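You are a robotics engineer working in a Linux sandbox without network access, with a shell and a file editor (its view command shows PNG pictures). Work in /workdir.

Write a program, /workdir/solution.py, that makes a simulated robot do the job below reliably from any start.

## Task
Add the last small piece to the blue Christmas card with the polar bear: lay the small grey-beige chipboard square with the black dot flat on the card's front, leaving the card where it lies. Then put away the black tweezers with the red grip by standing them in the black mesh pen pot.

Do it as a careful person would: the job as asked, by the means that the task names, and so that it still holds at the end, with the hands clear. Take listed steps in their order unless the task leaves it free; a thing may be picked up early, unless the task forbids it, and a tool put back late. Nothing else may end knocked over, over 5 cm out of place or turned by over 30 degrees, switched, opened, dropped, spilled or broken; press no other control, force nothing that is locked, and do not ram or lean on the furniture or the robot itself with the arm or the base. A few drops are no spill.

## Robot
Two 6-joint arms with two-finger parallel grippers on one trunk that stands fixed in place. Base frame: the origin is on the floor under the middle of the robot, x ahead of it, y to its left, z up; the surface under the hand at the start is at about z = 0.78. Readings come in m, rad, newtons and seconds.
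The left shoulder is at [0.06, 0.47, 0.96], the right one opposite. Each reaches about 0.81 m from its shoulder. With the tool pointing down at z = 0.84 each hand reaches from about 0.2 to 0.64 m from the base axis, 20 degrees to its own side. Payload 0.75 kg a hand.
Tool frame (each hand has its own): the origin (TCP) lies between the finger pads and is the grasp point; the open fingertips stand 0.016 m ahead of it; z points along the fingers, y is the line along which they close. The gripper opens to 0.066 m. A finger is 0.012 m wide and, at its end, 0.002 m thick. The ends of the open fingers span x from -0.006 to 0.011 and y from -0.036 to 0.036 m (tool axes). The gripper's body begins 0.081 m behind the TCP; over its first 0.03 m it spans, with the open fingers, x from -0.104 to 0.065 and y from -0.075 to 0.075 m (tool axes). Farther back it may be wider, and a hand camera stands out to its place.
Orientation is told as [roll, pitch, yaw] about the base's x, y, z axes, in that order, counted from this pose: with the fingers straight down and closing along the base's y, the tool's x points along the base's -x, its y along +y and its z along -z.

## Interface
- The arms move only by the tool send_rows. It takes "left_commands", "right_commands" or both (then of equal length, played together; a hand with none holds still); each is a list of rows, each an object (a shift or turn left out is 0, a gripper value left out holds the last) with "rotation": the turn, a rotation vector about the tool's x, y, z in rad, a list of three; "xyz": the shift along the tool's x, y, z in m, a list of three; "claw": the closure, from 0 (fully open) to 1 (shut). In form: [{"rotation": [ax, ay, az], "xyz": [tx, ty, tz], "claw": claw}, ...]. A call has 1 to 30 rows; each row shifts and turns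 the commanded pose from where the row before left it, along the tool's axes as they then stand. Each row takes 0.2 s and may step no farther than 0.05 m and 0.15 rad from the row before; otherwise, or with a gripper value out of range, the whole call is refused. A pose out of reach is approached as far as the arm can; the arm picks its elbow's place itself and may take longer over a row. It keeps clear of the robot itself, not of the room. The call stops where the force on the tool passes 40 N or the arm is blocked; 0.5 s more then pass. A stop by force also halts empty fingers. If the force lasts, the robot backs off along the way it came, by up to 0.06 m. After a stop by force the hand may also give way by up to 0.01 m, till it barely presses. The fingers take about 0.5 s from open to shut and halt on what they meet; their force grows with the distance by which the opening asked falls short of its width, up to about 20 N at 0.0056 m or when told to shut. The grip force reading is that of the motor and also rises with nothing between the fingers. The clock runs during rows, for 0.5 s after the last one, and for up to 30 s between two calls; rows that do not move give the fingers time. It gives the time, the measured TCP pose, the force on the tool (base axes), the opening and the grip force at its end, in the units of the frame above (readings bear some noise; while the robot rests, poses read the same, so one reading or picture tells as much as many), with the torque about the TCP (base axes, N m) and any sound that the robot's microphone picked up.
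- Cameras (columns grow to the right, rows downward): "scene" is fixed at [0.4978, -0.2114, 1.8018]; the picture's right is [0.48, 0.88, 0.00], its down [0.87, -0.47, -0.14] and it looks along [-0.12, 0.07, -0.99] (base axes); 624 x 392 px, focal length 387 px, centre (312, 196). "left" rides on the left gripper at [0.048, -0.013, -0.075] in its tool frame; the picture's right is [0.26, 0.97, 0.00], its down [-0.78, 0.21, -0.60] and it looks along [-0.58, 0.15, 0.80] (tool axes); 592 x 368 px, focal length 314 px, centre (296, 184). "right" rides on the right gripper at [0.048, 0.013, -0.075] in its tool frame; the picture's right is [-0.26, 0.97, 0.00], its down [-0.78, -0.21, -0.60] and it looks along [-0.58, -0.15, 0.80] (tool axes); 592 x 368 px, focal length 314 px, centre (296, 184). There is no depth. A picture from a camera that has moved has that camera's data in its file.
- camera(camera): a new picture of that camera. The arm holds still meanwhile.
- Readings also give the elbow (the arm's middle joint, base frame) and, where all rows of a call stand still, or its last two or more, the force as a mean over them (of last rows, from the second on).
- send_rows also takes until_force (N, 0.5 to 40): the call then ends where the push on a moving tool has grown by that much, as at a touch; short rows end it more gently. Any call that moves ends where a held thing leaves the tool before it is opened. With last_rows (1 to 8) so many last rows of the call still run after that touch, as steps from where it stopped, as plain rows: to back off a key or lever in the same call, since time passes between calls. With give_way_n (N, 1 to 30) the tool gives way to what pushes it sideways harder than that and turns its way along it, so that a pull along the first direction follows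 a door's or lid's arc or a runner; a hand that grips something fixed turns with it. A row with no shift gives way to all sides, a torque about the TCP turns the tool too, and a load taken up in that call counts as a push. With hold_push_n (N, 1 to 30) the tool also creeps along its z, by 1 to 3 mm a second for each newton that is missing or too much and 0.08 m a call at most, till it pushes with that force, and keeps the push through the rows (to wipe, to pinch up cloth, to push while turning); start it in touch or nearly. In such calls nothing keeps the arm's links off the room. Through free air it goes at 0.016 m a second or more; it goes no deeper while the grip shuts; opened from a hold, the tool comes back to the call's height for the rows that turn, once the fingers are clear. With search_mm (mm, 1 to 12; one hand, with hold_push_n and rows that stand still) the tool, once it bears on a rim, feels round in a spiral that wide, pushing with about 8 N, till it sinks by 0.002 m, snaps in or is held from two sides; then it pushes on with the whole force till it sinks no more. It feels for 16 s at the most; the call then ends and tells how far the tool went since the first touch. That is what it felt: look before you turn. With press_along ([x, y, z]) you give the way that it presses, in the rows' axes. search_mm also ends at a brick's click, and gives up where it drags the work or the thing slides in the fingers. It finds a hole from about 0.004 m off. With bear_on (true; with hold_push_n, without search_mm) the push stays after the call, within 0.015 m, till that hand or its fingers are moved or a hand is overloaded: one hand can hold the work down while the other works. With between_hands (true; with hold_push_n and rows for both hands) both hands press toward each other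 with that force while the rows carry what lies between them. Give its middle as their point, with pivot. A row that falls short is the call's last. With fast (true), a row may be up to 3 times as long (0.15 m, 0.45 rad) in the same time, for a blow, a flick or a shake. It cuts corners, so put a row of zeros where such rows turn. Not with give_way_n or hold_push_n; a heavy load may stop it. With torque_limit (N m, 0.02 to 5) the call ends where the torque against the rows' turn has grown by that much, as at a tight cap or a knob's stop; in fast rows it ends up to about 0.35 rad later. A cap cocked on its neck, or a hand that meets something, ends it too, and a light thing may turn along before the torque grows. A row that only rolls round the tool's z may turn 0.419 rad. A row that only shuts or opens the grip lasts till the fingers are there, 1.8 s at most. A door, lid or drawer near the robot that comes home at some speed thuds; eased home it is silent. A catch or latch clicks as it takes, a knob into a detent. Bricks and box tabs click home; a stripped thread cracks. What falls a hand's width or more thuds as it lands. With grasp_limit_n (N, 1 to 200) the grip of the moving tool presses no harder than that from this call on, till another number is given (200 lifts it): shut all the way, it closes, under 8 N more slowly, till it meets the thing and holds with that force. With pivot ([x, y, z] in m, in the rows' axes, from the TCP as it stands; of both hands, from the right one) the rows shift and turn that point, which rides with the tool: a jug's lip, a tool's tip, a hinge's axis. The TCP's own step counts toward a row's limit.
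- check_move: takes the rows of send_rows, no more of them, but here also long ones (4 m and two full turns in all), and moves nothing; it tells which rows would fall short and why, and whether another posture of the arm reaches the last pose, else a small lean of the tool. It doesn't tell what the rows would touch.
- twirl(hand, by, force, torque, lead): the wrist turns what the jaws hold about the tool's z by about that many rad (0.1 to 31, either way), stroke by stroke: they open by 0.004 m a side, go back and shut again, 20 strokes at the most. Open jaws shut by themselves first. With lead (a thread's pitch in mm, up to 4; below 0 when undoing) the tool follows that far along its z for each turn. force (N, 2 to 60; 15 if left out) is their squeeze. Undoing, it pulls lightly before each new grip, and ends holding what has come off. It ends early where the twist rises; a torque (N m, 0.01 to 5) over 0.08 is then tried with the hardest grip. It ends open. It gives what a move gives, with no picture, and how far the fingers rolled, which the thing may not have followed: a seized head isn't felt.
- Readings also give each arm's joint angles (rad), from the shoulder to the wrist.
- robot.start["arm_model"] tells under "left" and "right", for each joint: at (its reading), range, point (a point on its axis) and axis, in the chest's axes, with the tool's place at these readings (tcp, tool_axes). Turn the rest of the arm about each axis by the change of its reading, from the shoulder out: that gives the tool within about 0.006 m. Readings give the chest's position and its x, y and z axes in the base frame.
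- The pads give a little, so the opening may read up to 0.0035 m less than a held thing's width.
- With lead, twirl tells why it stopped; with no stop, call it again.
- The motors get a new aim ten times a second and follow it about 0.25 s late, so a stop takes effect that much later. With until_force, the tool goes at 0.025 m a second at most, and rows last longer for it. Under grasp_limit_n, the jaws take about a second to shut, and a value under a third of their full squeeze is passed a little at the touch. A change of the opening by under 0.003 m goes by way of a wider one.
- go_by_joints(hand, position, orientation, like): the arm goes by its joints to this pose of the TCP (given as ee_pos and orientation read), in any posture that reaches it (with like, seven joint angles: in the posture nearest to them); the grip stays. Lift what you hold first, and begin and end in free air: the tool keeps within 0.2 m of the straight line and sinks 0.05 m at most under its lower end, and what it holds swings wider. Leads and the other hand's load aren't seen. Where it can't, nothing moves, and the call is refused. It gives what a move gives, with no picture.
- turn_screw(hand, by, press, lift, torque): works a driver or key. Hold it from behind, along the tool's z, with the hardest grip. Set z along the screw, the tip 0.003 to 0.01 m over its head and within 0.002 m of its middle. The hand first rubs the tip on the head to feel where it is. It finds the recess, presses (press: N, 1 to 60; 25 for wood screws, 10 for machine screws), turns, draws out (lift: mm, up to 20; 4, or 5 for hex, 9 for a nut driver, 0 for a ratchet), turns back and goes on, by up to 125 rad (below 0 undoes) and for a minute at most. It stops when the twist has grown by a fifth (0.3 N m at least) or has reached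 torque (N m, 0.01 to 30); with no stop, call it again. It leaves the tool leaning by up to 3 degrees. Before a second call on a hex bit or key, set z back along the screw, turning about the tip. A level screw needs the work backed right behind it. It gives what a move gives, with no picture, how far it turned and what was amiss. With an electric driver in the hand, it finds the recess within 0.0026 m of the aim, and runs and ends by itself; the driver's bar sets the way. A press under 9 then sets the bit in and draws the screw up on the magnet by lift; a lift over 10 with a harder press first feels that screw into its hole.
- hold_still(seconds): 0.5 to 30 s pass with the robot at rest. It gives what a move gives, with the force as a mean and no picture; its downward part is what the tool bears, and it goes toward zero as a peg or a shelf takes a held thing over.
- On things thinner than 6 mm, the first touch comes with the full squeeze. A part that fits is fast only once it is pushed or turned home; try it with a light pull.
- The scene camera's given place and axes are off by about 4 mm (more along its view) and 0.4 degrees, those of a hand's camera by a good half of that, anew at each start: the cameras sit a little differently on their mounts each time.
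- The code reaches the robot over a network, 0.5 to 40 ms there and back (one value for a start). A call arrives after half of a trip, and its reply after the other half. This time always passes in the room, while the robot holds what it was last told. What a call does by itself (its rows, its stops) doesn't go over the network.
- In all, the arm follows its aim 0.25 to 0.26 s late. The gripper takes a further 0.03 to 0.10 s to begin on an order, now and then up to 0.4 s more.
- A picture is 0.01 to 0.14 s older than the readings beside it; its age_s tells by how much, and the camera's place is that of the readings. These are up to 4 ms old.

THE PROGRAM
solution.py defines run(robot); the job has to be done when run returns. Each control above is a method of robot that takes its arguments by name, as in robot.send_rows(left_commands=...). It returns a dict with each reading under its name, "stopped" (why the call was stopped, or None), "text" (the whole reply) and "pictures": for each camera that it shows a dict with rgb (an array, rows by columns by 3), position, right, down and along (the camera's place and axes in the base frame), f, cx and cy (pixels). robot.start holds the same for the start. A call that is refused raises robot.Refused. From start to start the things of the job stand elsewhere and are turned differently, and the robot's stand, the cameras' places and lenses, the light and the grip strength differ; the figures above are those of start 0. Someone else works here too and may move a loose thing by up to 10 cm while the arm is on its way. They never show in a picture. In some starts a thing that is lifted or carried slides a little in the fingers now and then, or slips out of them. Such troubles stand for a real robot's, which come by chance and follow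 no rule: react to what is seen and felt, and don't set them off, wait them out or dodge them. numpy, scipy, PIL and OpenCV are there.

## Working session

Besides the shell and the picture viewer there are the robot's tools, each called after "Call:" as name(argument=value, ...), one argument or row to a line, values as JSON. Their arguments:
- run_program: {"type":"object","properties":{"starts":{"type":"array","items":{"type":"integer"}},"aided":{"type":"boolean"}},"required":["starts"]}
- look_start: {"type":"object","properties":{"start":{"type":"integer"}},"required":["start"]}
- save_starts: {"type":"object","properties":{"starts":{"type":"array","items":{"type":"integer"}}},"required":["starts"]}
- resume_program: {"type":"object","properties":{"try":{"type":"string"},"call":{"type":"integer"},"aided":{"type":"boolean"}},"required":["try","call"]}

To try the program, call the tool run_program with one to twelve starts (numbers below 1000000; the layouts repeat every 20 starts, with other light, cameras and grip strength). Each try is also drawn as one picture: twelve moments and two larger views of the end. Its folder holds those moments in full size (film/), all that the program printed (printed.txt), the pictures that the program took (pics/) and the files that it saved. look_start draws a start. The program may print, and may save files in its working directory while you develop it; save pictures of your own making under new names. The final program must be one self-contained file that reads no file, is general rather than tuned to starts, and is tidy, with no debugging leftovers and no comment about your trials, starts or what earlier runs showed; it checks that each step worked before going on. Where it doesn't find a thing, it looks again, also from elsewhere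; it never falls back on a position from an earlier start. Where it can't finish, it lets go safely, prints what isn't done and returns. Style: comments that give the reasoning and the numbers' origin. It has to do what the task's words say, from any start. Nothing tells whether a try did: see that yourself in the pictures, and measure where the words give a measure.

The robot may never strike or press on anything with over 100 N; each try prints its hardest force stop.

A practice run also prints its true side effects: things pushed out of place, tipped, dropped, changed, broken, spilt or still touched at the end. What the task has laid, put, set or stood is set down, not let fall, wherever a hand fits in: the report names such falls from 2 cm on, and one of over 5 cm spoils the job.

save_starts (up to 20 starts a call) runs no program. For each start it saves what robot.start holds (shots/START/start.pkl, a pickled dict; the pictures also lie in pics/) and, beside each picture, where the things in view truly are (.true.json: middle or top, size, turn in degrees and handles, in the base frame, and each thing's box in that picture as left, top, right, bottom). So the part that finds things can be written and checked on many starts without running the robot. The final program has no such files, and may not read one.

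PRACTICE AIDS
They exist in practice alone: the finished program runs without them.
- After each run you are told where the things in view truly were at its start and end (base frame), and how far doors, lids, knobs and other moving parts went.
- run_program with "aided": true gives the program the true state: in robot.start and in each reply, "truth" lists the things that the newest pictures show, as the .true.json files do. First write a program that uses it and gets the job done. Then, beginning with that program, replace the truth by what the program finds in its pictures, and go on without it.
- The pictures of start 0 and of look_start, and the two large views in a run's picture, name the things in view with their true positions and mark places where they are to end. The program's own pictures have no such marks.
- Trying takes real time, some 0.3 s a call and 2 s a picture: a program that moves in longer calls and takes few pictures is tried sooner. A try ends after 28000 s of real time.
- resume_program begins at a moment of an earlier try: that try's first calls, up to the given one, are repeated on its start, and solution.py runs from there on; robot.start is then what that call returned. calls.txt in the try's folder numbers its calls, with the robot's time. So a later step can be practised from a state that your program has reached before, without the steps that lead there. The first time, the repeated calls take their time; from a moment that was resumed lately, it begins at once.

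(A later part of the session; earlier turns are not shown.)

View /tmp/m0.png

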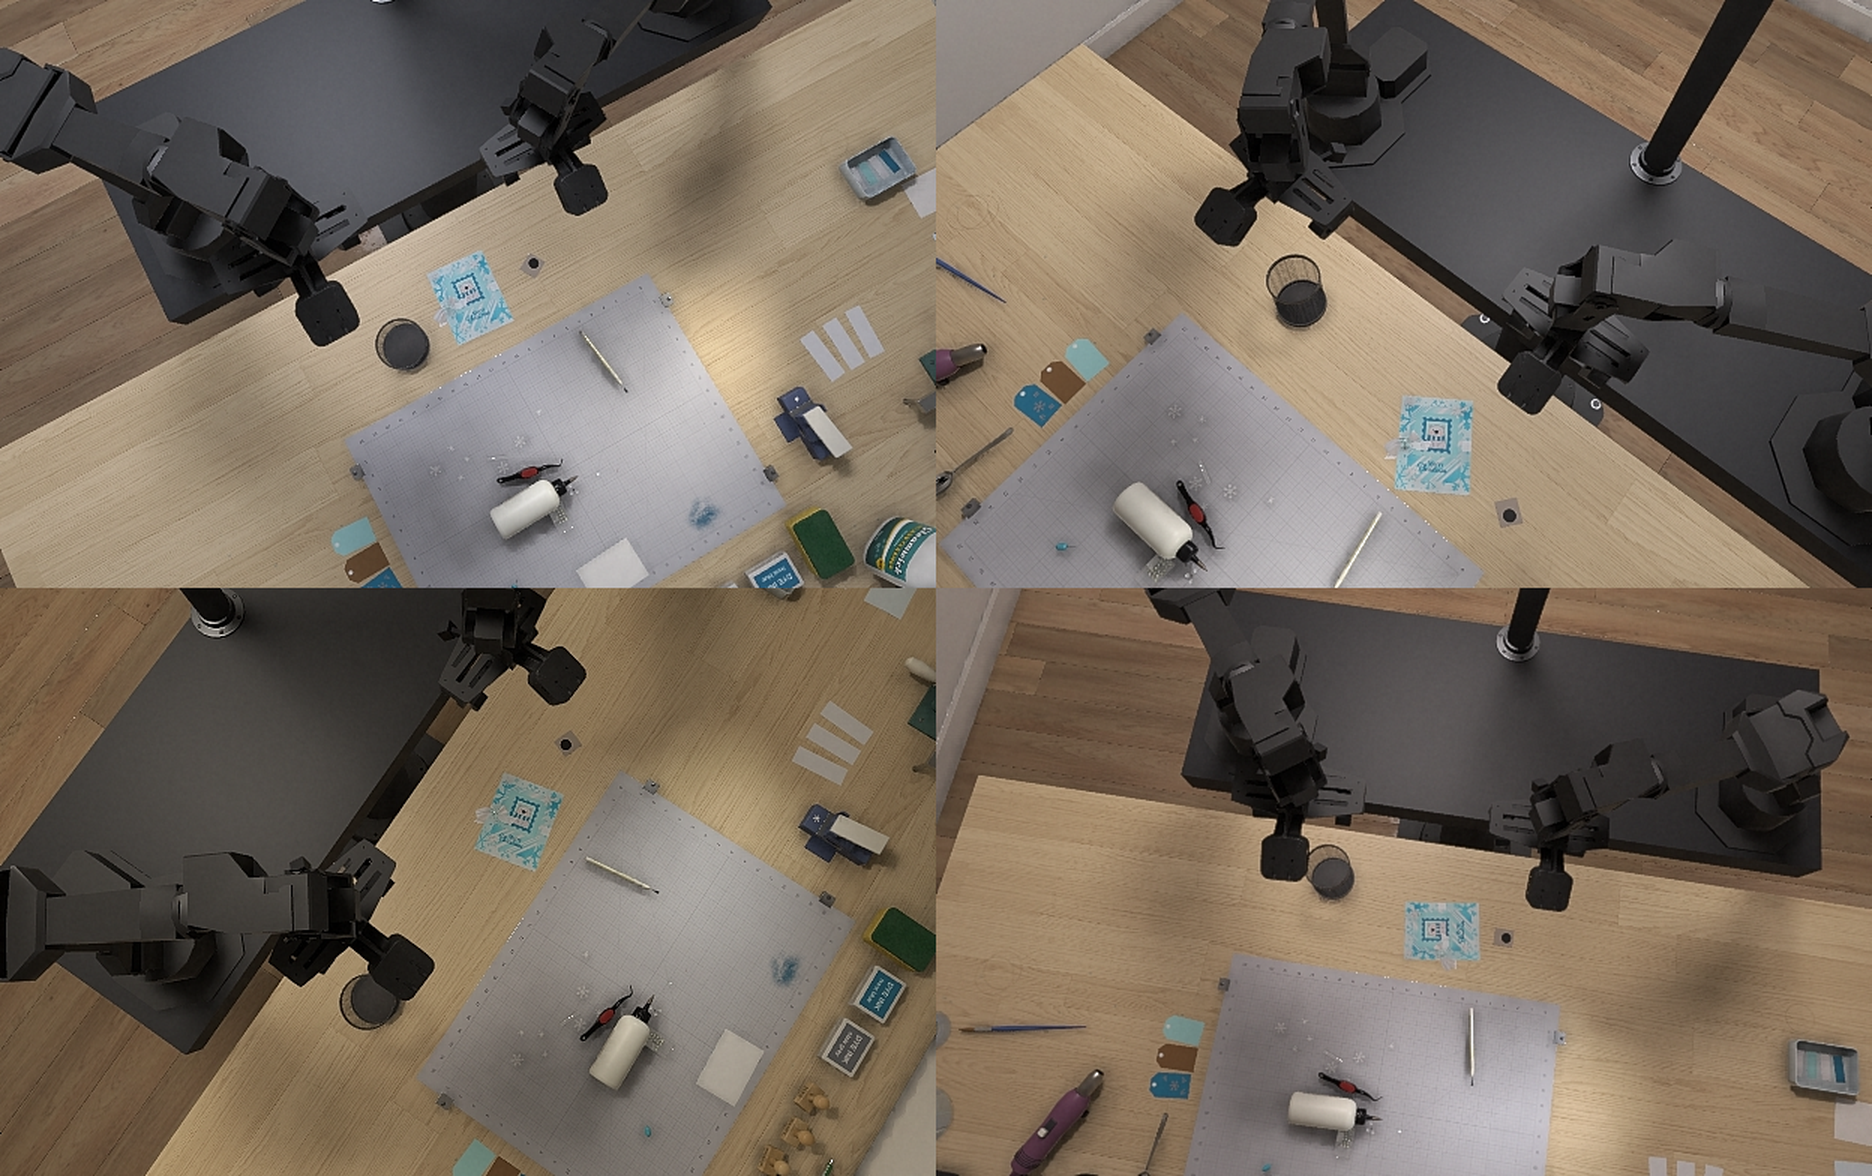

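View /tmp/m4.png

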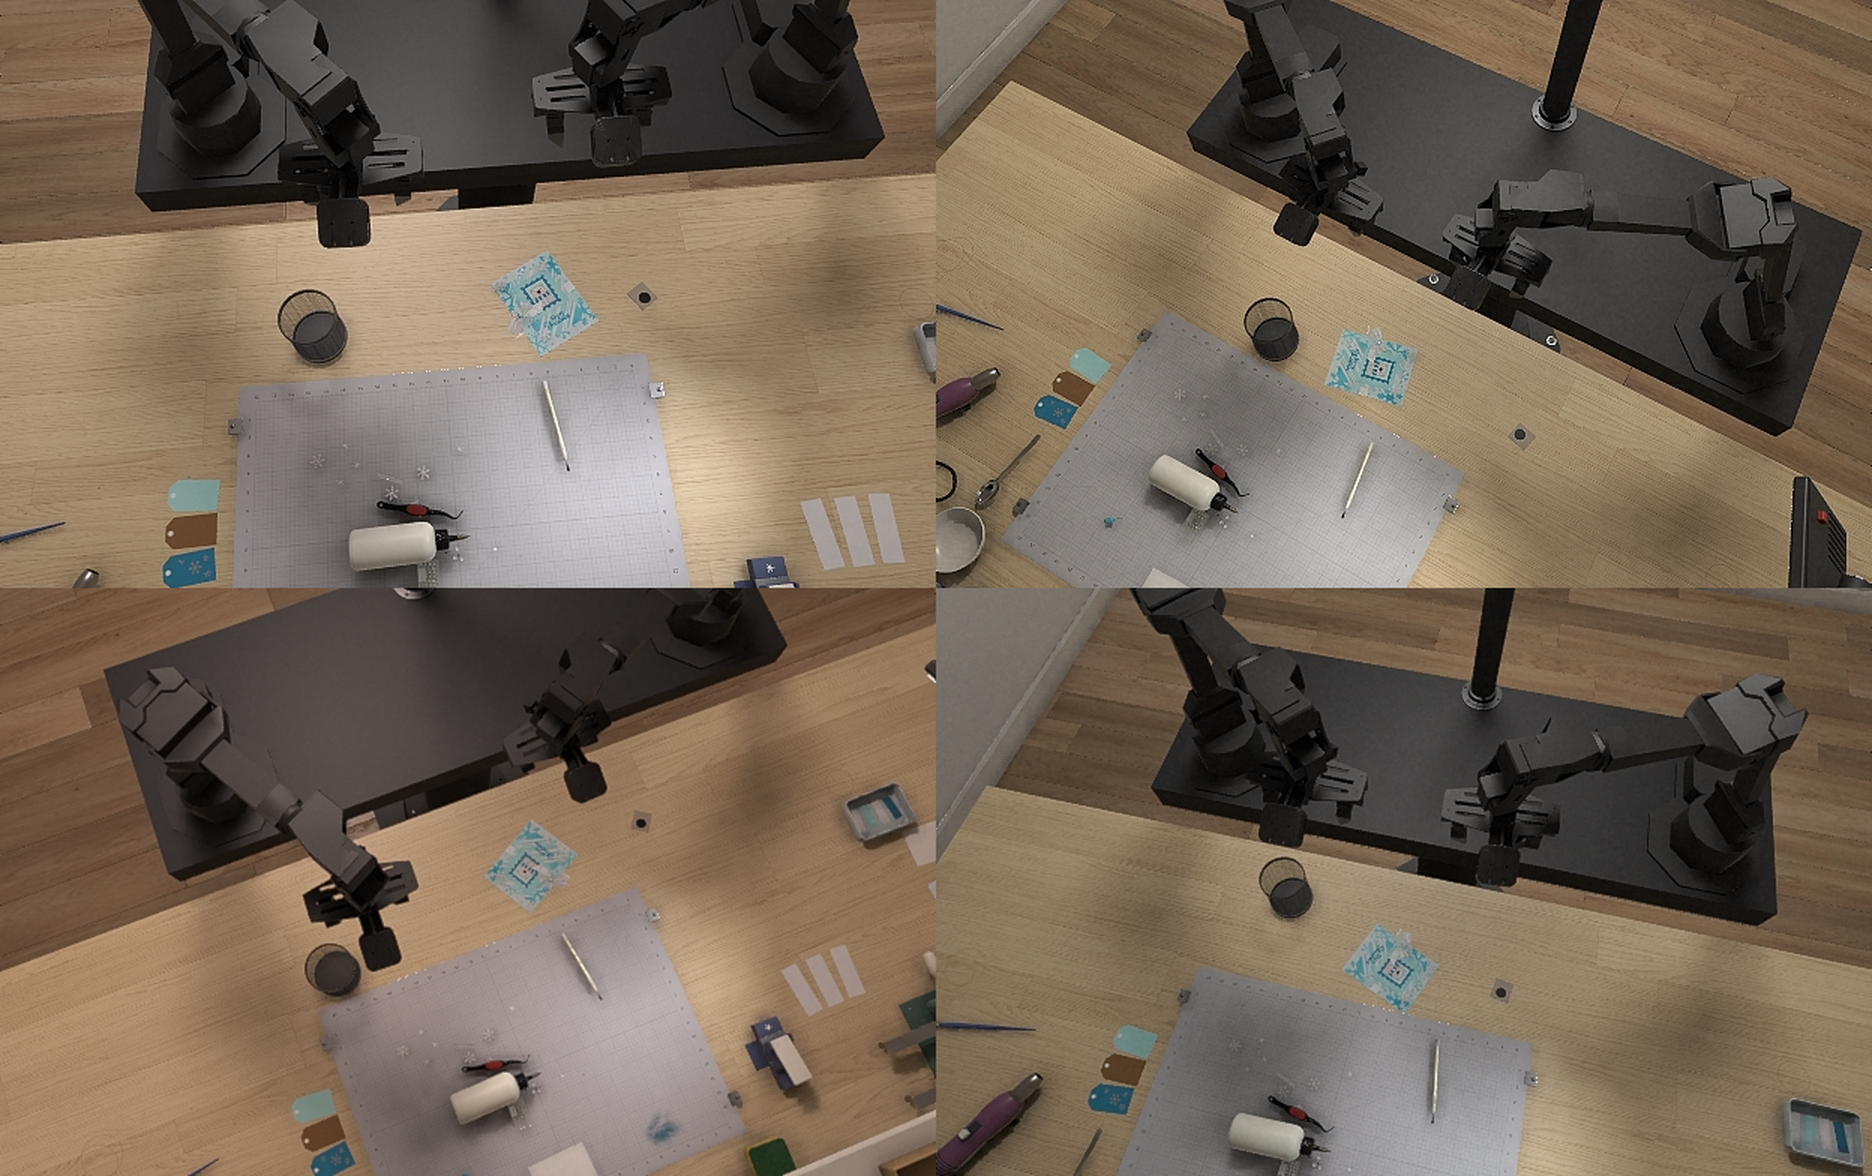

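View /tmp/m8.png

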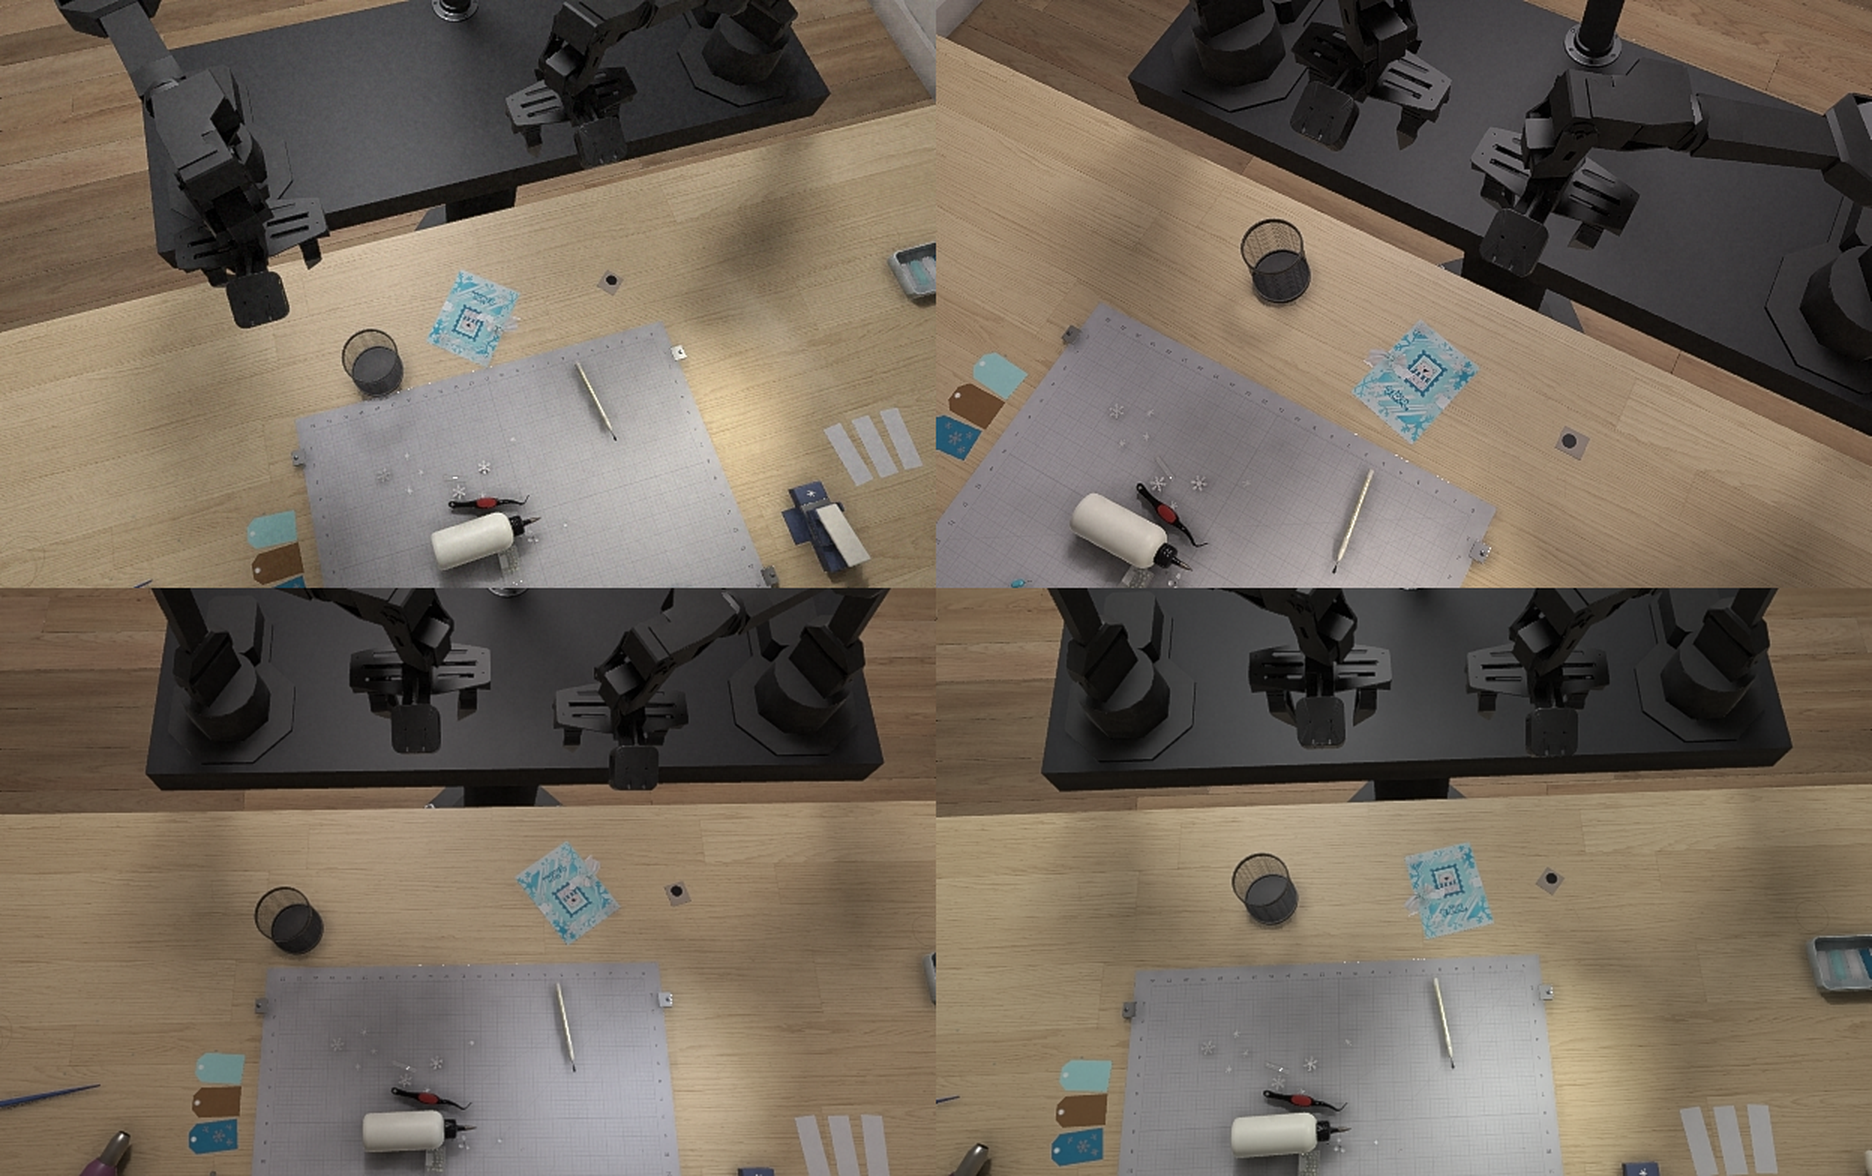

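```bash
cd /workdir; ls
```

```text
pics
shots
start0
```

```bash
mkdir -p /workdir/dev; cd /workdir; cat > dev/explib.py <<'EOF'
import numpy as np, pickle, cv2
from scipy.spatial.transform import Rotation as Rot
R0=np.diag([-1.,1.,-1.])
LOG=[]
def pose(r,h):
    return np.array(r[h+'_ee_pos']), Rot.from_euler('xyz',r[h+'_orientation']).as_matrix()@R0
def keep(tag,r,**kw):
    LOG.append(dict(tag=tag,r=r,**kw))
def dump():
    pickle.dump(LOG,open('log.pkl','wb'))
class Arm:
    def __init__(s,robot,h):
        s.robot=robot;s.h=h;s.r=robot.start
        s.cp,s.cR=pose(s.r,h)
    def rows(s,p0,R0_,p,R,step=0.04,turn=0.12,claw=None):
        rv=Rot.from_matrix(R0_.T@R).as_rotvec()
        n=max(1,int(np.ceil(max(np.linalg.norm(p-p0)/step,np.linalg.norm(rv)/turn))))
        out=[]
        for i in range(n):
            Ri=R0_@Rot.from_rotvec(rv*i/n).as_matrix()
            row=dict(xyz=(Ri.T@(p-p0)/n).tolist(),rotation=(rv/n).tolist())
            if claw is not None: row['claw']=claw
            out.append(row)
        return out
    def go(s,p,R=None,claw=None,step=0.04,still=0,tag='go',**kw):
        p=np.array(p,float); R=s.cR if R is None else R
        rows=s.rows(s.cp,s.cR,p,R,step=step,claw=claw)+[{'xyz':[0,0,0]}]*still
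        for i in range(0,len(rows),30):
            s.r=s.robot.send_rows(**{s.h+'_commands':rows[i:i+30]},**kw)
        s.cp,s.cR=p,R
        s.show(tag)
        return s.r
    def show(s,tag):
        mp,mR=pose(s.r,s.h)
        print(tag,s.h,'t',s.r['time_s'],'cmd',s.cp.round(4),'err mm',((mp-s.cp)*1e3).round(1),'deg',np.degrees(Rot.from_matrix(mR@s.cR.T).as_rotvec()).round(2),'F',s.r[s.h+'_ft_force'],'w',s.r[s.h+'_width'],s.r[s.h+'_grasp_force'],s.r['stopped'],list(s.r.get('pictures',{})))
        keep(tag,s.r,h=s.h,cp=s.cp,cR=s.cR)
    def pic(s,tag='pic',cam=None):
        r=s.robot.camera(camera=cam or s.h)
        keep(tag,r,h=s.h,last=s.r,cam=cam or s.h)
        return r
def frame(z,y):
    z=np.array(z,float);z/=np.linalg.norm(z)
    y=np.array(y,float);y-=z*(y@z);y/=np.linalg.norm(y)
    return np.c_[np.cross(y,z),y,z]
def yawR(a): return Rot.from_euler('z',a,degrees=True).as_matrix()@R0
def truth(r,name):
    t=r['truth']
    if isinstance(t,dict): t=t.get('things',t)
    for x in t:
        if x['name']==name: return x
EOF
cat dev/explib.py > solution.py; cat >> solution.py <<'EOF'
def run(robot):
    try: go(robot)
    finally: dump()
def go(robot):
    keep('start',robot.start)
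    print(str(robot.start.get('truth'))[:300])
    L=Arm(robot,'left');R=Arm(robot,'right')
    sq=np.array([0.404,0.144,0.78])
    r=L.go(sq+[-0.06,0,0.20],yawR(-39)); print(r['text']); print(r.keys())
    r=L.pic(); print(r['text']); print(r.keys())
    L.go(L.cp); L.go(L.cp); L.go(L.cp)
    L.go(sq+[-0.03,0,0.12]);L.pic()
    L.go(sq+[0,0,0.08]);L.pic()
    L.go(sq+[0,0,0.05]);L.pic()
    L.go(L.cp,claw=0.3,still=3);L.pic()
    L.go(L.cp,claw=0.5,still=3);L.pic()
    L.go(L.cp,claw=0.75,still=3);L.pic()
    L.go(L.cp,claw=1,still=3);L.pic()
    L.go([0.33,0.03,0.95],yawR(-20),claw=0);L.pic()
    L.go([0.3,0.3,1.0],yawR(0));L.pic()
    R.go([0.5,-0.22,1.0],yawR(0));R.pic()
    R.go([0.57,-0.2,0.90],frame([0.3,0.05,-1],[0,1,0]));R.pic()
    R.go([0.63,-0.19,0.85],frame([0.55,0.1,-1],[0,1,0]));R.pic()
    t=np.array([0.156,0.988,0]);n=np.array([0.988,-0.156,0])
    z=np.sin(0.6)*t+np.cos(0.6)*(np.sin(0.35)*n+np.cos(0.35)*np.array([0,0,-1]))
    Rg=frame(z,np.cross(t,z))
    print(Rg)
    g=np.array([0.684,-0.21,0.80])
    R.go(g-0.12*z,Rg);R.pic();R.pic(cam='scene')
    print(robot.check_move(right_commands=[dict(xyz=[0,0,0.12])])['text'])
    R.go(g-0.07*z,Rg,claw=0.6);R.pic()
    R.go(g-0.12*z,Rg)
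    R.go([0.3,-0.3,1.0],yawR(0),claw=0);R.pic()
EOF
```

```text
(no output)
```

Call:
run_program(
  starts=[1],
  aided=true,
)

```text
start 1: the program ran to its end; ended at 29 s after 38 calls; force stops 0; side effects: none; picture: runs/002_start1/film.png
truly, at the start (base frame, m): chipboard square middle [0.404, 0.144, 0.781], turned -39.0 degrees; tweezers middle [0.688, -0.189, 0.791], turned -99.0 degrees; pen pot middle [0.355, -0.306, 0.829], turned 70.0 degrees; card front middle [0.394, 0.001, 0.782], turned to -0.0 degrees (shut 0.0, open 172.0); ribbon bow middle [0.41, -0.025, 0.786], turned to -0.0 degrees (shut -4.0, open 60.0); ribbon bow middle [0.436, -0.042, 0.783], turned to -4.5 degrees (shut -9.0, open 60.0); wax pick middle [0.587, 0.013, 0.79], turned 99.0 degrees; pointed paper snowflake middle [0.608, -0.33, 0.786], turned -82.0 degrees; pick cap middle [0.641, -0.229, 0.791], turned 69.0 degrees; feathery paper snowflake middle [0.637, -0.182, 0.786], turned -72.0 degrees; pointed paper snowflake middle [0.661, -0.228, 0.786], turned -70.0 degrees
truly, at the end (base frame, m): chipboard square middle [0.404, 0.144, 0.781], turned -39.0 degrees; tweezers middle [0.688, -0.189, 0.791], turned -99.0 degrees; pen pot middle [0.355, -0.306, 0.829], turned 70.0 degrees; ribbon bow middle [0.436, -0.042, 0.783], turned to -4.5 degrees (shut -9.0, open 60.0); ribbon bow middle [0.41, -0.025, 0.786], turned to -0.0 degrees (shut -4.0, open 60.0); pointed paper snowflake middle [0.608, -0.33, 0.786], turned -82.0 degrees; card front middle [0.394, 0.001, 0.782], turned to -0.0 degrees (shut 0.0, open 172.0); pick cap middle [0.641, -0.229, 0.791], turned 69.0 degrees; feathery paper snowflake middle [0.637, -0.182, 0.786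], turned -72.0 degrees; pointed paper snowflake middle [0.661, -0.228, 0.786], turned -70.0 degrees; card offcut middle [0.525, 0.618, 0.784], turned -91.0 degrees; gift tag middle [0.639, -0.505, 0.78], turned -94.0 degrees; tweezer grip middle [0.686, -0.196, 0.796], turned to -0.0 degrees (shut 0.0, open 4.0)
truly, parts that move: card front turns from 0 (shut) to 172 (open) degrees: -0 at the start, -0 to -0 on the way, -0 at the end; ribbon bow turns from -4 (shut) to 60 (open) degrees: -0 at the start, -0 to -0 on the way, -0 at the end; ribbon bow turns from -9 (shut) to 60 (open) degrees: -4.5 at the start, -4.5 to -4.5 on the way, -4.5 at the end; tweezer grip turns from 0 (shut) to 4 (open) degrees: -0 at the start, -0 to -0 on the way, -0 at the end; sequin box lid turns from 0 (shut) to 150 (open) degrees: -0 at the start, -0 to -0 on the way, -0 at the end
3] deg [ 0.69  0.85 -0.02] F [7.2, -10.6, 0.8] w 0.0661 0.1 None []
go left t 3.3 cmd [0.344 0.144 0.98 ] err mm [-0.2 -0.9 -8.2] deg [0.68 0.85 0.1 ] F [8.1, -9.5, -0.1] w 0.0661 0.1 None []
go left t 4.0 cmd [0.344 0.144 0.98 ] err mm [-0.2 -0.9 -8.1] deg [0.61 0.76 0.1 ] F [7.5, -9.3, -0.3] w 0.0661 0.1 None []
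go left t 5.1 cmd [0.374 0.144 0.9  ] err mm [ 0.2 -2.2  8.8] deg [-0.8  -0.53  0.09] F [0.4, -1.6, 6.3] w 0.0661 0.0 None []
go left t 6.1 cmd [0.404 0.144 0.86 ] err mm [-1.6 -0.2  4.8] deg [-0.25  0.06 -0.02] F [-11.6, 9.2, 2.0] w 0.0661 0.1 None []
go left t 6.9 cmd [0.404 0.144 0.83 ] err mm [ 1.6 -2.8  8. ] deg [-0.73 -0.44 -0.02] F [0.8, -2.2, 5.7] w 0.0661 0.1 None []
go left t 8.5 cmd [0.404 0.144 0.83 ] err mm [ 1.6 -2.6  6.6] deg [-0.8  -0.53 -0.02] F [0.9, -0.2, 4.5] w 0.046 0.0 None []
go left t 10.0 cmd [0.404 0.144 0.83 ] err mm [ 1.3 -2.6  5.6] deg [-0.73 -0.44 -0.02] F [-2.9, 2.4, 4.0] w 0.0331 0.0 None []
go left t 11.6 cmd [0.404 0.144 0.83 ] err mm [ 1.2 -2.5  5.3] deg [-0.7  -0.32 -0.02] F [-3.0, 3.2, 3.8] w 0.0171 0.2 None []
go left t 13.2 cmd [0.404 0.144 0.83 ] err mm [ 1.1 -2.3  4.8] deg [-0.66 -0.35  0.09] F [-3.0, 2.4, 4.2] w 0.0 18.7 None []
go left t 14.7 cmd [0.33 0.03 0.95] err mm [0.  1.5 3.7] deg [-0.33 -0.06 -0.34] F [-10.3, 17.1, -4.9] w 0.0661 0.1 None []
go left t 16.7 cmd [0.3 0.3 1. ] err mm [ 1.7 -4.  -3.8] deg [-0.11  0.63 -0.23] F [10.6, -7.7, -0.2] w 0.0661 0.0 None []
go right t 18.3 cmd [ 0.5  -0.22  1.  ] err mm [-3.3  0.   0.1] deg [-0.11  0.23 -0.11] F [-19.7, -10.6, -7.5] w 0.0661 0.0 None []
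go right t 19.7 cmd [ 0.57 -0.2   0.9 ] err mm [0.4 1.  6.3] deg [ 0.5   0.31 -0.14] F [4.9, 1.8, 5.9] w 0.0661 0.1 None []
go right t 20.6 cmd [ 0.63 -0.19  0.85] err mm [-5.1  1.5  0.6] deg [-0.07  1.14  0.02] F [-19.6, -11.1, 1.5] w 0.0661 0.0 None []
[[ 0.0626007  -0.92785139  0.36765873]
 [-0.84538831  0.14650285  0.51366869]
 [-0.53047126 -0.34297041 -0.77522354]]
go right t 23.8 cmd [ 0.6399 -0.2716  0.893 ] err mm [-3.4  0.9 -7.2] deg [-0.03  1.19 -0.1 ] F [-15.2, -2.7, -0.8] w 0.0661 0.0 None []
every row is in reach
go right t 24.9 cmd [ 0.6583 -0.246   0.8543] err mm [-3.7  0.2 -0.9] deg [0.52 0.65 0.23] F [-20.7, -4.9, 2.7] w 0.0258 0.1 None []
go right t 25.8 cmd [ 0.6399 -0.2716  0.893 ] err mm [ -0.8   2.4 -19.9] deg [0.17 1.69 0.1 ] F [21.1, 4.6, -4.8] w 0.0258 0.1 None []
go right t 29.2 cmd [ 0.3 -0.3  1. ] err mm [ 3.4  0.2 -2.3] deg [0.11 0.23 0.29] F [10.8, 7.3, 1.5] w 0.0661 0.2 None []
```

```bash
cd /workdir; ls runs/002_start1 runs/002_start1/pics; head -c 3500 runs/002_start1/printed.txt; cat > dev/mont.py <<'EOF'
import sys,glob,cv2,numpy as np
def mont(ims,cols,out,scale=1.0,labels=None):
    h=max(i.shape[0] for i in ims);w=max(i.shape[1] for i in ims)
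    rows=(len(ims)+cols-1)//cols
    M=np.zeros((rows*h,cols*w,3),np.uint8)
    for k,i in enumerate(ims):
        if i.ndim==2: i=cv2.cvtColor(i,cv2.COLOR_GRAY2BGR)
        M[k//cols*h:k//cols*h+i.shape[0],k%cols*w:k%cols*w+i.shape[1]]=i
        if labels: cv2.putText(M,labels[k],(k%cols*w+3,k//cols*h+14),0,0.45,(0,255,255),1)
    if scale!=1: M=cv2.resize(M,None,fx=scale,fy=scale,interpolation=cv2.INTER_AREA if scale<1 else cv2.INTER_CUBIC)
    cv2.imwrite(out,M)
if __name__=='__main__':
    fs=sys.argv[4:]
    mont([cv2.imread(f) for f in fs],int(sys.argv[1]),sys.argv[3],float(sys.argv[2]),[f.replace('runs/','').replace('pics/','') for f in fs])
EOF
python3 dev/mont.py 3 1 /tmp/a.png $(ls runs/002_start1/pics/*left.png | tail -10 | head -9); python3 dev/mont.py 3 1 /tmp/b.png $(ls runs/002_start1/pics/*right.png | tail -6)
```

```text
runs/002_start1:
calls.txt
film
film.png
log.pkl
pics
printed.txt
solution.py

runs/002_start1/pics:
000_left.json
000_left.png
000_right.json
000_right.png
000_scene.json
000_scene.png
002_left.json
002_left.png
008_left.json
008_left.png
010_left.json
010_left.png
012_left.json
012_left.png
014_left.json
014_left.png
016_left.json
016_left.png
019_left.json
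019_left.png
021_left.json
021_left.png
023_left.json
023_left.png
026_left.json
026_left.png
028_right.json
028_right.png
030_right.json
030_right.png
032_right.json
032_right.png
035_right.json
035_right.png
036_scene.json
036_scene.png
039_right.json
039_right.png
043_right.json
043_right.png
[{'name': 'chipboard square', 'centre': [0.404, 0.144, 0.781], 'size': [0.033, 0.036, 0.002], 'yaw': -39.0, 'tilt': 0, 'foot_top_z': [0.78, 0.782]}, {'name': 'tweezers', 'centre': [0.688, -0.189, 0.791], 'size': [0.12, 0.017, 0.009], 'yaw': -99.0, 'tilt': 2, 'foot_top_z': [0.786, 0.796]}, {'name': '
go left t 1.8 cmd [0.344 0.144 0.98 ] err mm [-0.5 -1.4 -8.3] deg [0.76 0.94 0.1 ] F [11.7, -14.3, 1.1] w 0.0661 0.2 None []
time_s: 1.8
left_ee_pos: [0.3435, 0.1426, 0.9717]
left_orientation: [0.0, 0.021, -0.679]
left_ft_force: [11.7, -14.3, 1.1]
left_torque: [0.19, 0.35, 0.03]
left_width: 0.0661
left_grasp_force: 0.2
left_joint angles: [0.855, 0.291, 0.0, 1.477, 0.003, 1.395, 0.176]
left_elbow: [0.1539, 0.362, 1.23]
right_ee_pos: [0.3373, -0.2474, 1.0912]
right_orientation: [-0.009, 0.009, 0.003]
right_ft_force: [2.1, 1.5, 1.6]
right_torque: [-0.01, 0.03, 0.0]
right_width: 0.0661
right_grasp_force: 0.1
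right_joint angles: [0.677, 0.0, 0.0, 1.468, 0.0, 1.686, 0.674]
right_elbow: [0.106, -0.433, 1.26]
left joints allow a turn about the tool's z of: [3.142, -2.793]
chest position: [-0.0001, 0.0002, 0.9599]
chest axes: [[1.0, 0.0, 0.0], [0.0, 1.0, 0.0], [0.0, 0.0, 1.0]]
dict_keys(['stopped', 'text', 'time_s', 'left_ee_pos', 'left_orientation', 'left_ft_force', 'left_torque', 'left_width', 'left_grasp_force', 'left_joint angles', 'left_elbow', 'right_ee_pos', 'right_orientation', 'right_ft_force', 'right_torque', 'right_width', 'right_grasp_force', 'right_joint angles', 'right_elbow', "left joints allow a turn about the tool's z of", 'chest position', 'chest axes', 'truth', 'pictures'])
taken
dict_keys(['stopped', 'text', 'taken', 'truth', 'pictures'])
go left t 2.5 cmd [0.344 0.144 0.98 ] err mm [-0.4 -1.1 -8.3] deg [ 0.69  0.85 -0.02] F [7.2, -10.6, 0.8] w 0.0661 0.1 None []
go left t 3.3 cmd [0.344 0.144 0.98 ] err mm [-0.2 -0.9 -8.2] deg [0.68 0.85 0.1 ] F [8.1, -9.5, -0.1] w 0.0661 0.1 None []
go left t 4.0 cmd [0.344 0.144 0.98 ] err mm [-0.2 -0.9 -8.1] deg [0.61 0.76 0.1 ] F [7.5, -9.3, -0.3] w 0.0661 0.1 None []
go left t 5.1 cmd [0.374 0.144 0.9  ] err mm [ 0.2 -2.2  8.8] deg [-0.8  -0.53  0.09] F [0.4, -1.6, 6.3] w 0.0661 0.0 None []
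go left t 6.1 cmd [0.404 0.144 0.86 ] err mm [-1.6 -0.2  4.8] deg [-0.25  0.06 -0.02] F [-11.6, 9.2, 2.0] w 0.0661 0.1 None []
go left t 6.9 cmd [0.404 0.144 0.83 ] err mm [ 1.6 -2.8  8. ] deg [-0.73 -0.44 -0.02] F [0.8, -2.2, 5.7] w 0.0661 0.1 None []
go left t 8.5 cmd [0.404 0.144 0.83 ] err mm [ 1.6 -2.6  6.6] deg [-0.8  -0.53 -0.02] F [0.9, -0.2, 4.5] w 0.046 0.0 None []
go left t 10.0 cmd [0.404 0.144 0.83 ] err mm [ 1.3 -2.6  5.6] deg [-0.73 -0.44 -0.02] F [-2.9, 2.4, 4.0] w 0.0331 0.0 None []
go left t 11.6 cmd [0.404 0.144 0.83 ] err mm [ 1.2 -2.5  5.3] deg [-0.7  -0.32 -0.02] F [-3.0, 3.2, 3.8] w 0.0171 0.2 None []
go left t 13.2 cmd [0.404 0.144 0.83 ] err mm [ 1.1 -2.3  4.8] deg [-0.66 -0.35  0.09] F [-3.0, 2.4, 4.2] w 0.0 18.7 None []
go left t 14.7 cmd [0.33 0.03 0.95] err mm [0.  1.5 3.7] deg [-0.33 -0.06 -0.34] F [-10.3, 17.1, -4.9] w 0.0661 0.1 None []
go left t 16.7 cmd [0.3 0.3 1. ] err mm [ 1.7 -4.  -3.8] deg [-0.11  0.63 -0.23] F [10.6, -7.7, -0.2] w 0.0661 0.0 None []
go right t 18.3 cmd [ 0.5  -0.22  1.  ] err mm [-3.3  0.   0.1] deg [-0.11  0.23 -0.11] F [-19.7, -10.6, -7.5] w 0.0661 0.0 None []
go right t 19.7 cmd [ 0.57 -0.2   0.9 ] err mm [0.4 1.  6.3] deg [ 0.5   0.31 -0.14] F [4.9, 1.8, 5.9] w 0.0661 0.1 None []
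go right t 20.6 cmd [ 0.63 -0.19  0.85] err mm [-5.1  1.5  0.6] de
```

View /tmp/a.png

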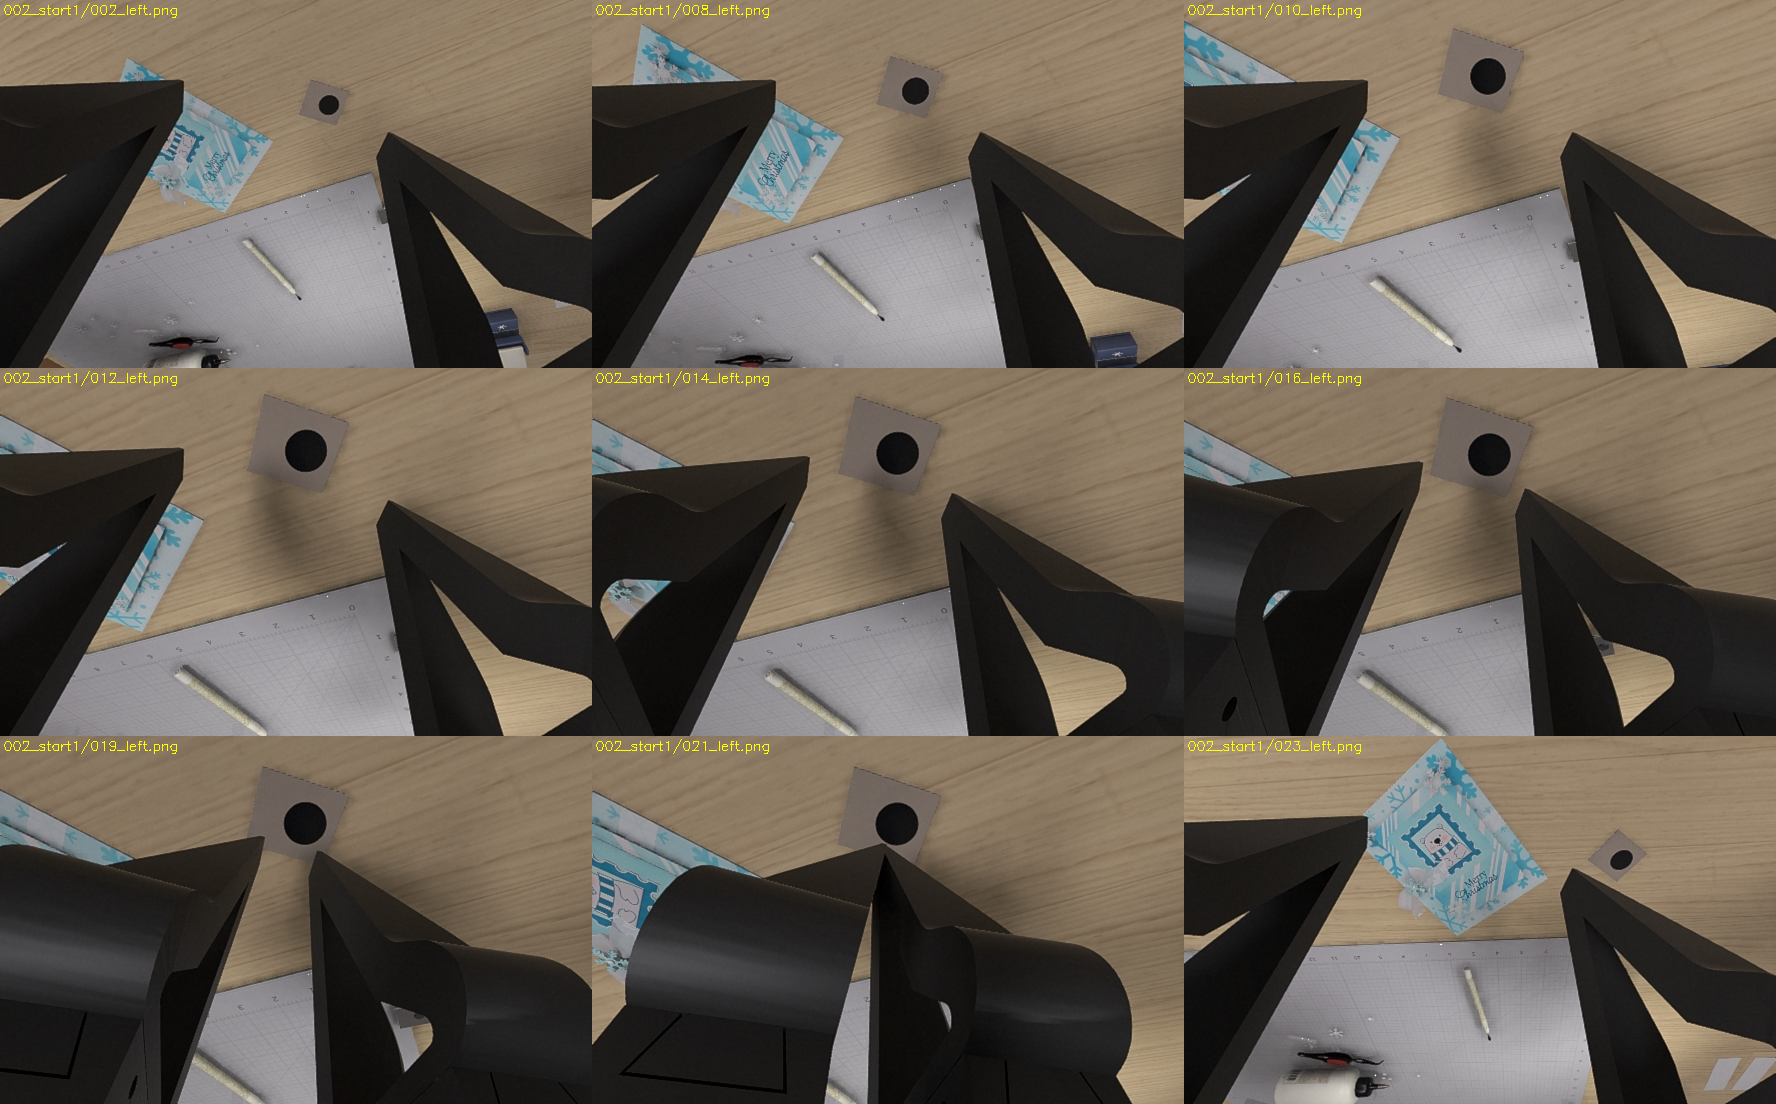

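View /tmp/b.png

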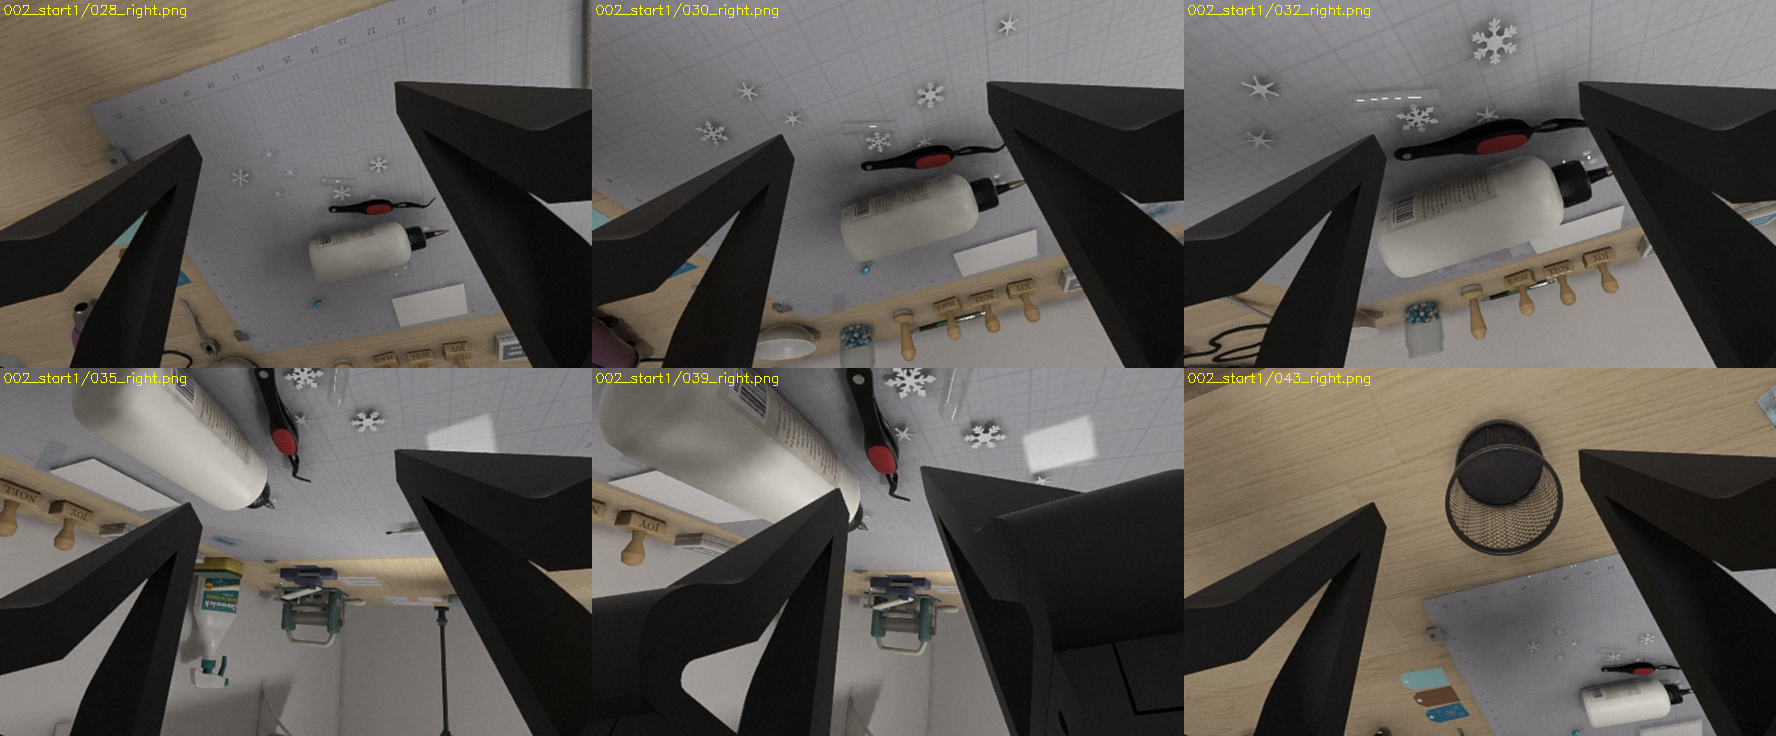

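```bash
cd /workdir; python3 -c "
import cv2,sys
sys.path.insert(0,'dev')
from mont import mont
import numpy as np
def c(f,x,y,w,h,s,g=0.6):
    i=cv2.imread('runs/002_start1/pics/'+f)[y:y+h,x:x+w]
    i=(255*(i/255.)**g).astype('uint8')
    return cv2.resize(i,None,fx=s,fy=s,interpolation=cv2.INTER_CUBIC)
mont([c('032_right.png',190,70,220,140,4),c('039_right.png',190,0,220,140,4),c('023_left.png',170,50,220,140,4,1),c('008_left.png',110,320,110,48,8)],2,'/tmp/a.png')
"
```

```text
(no output)
```

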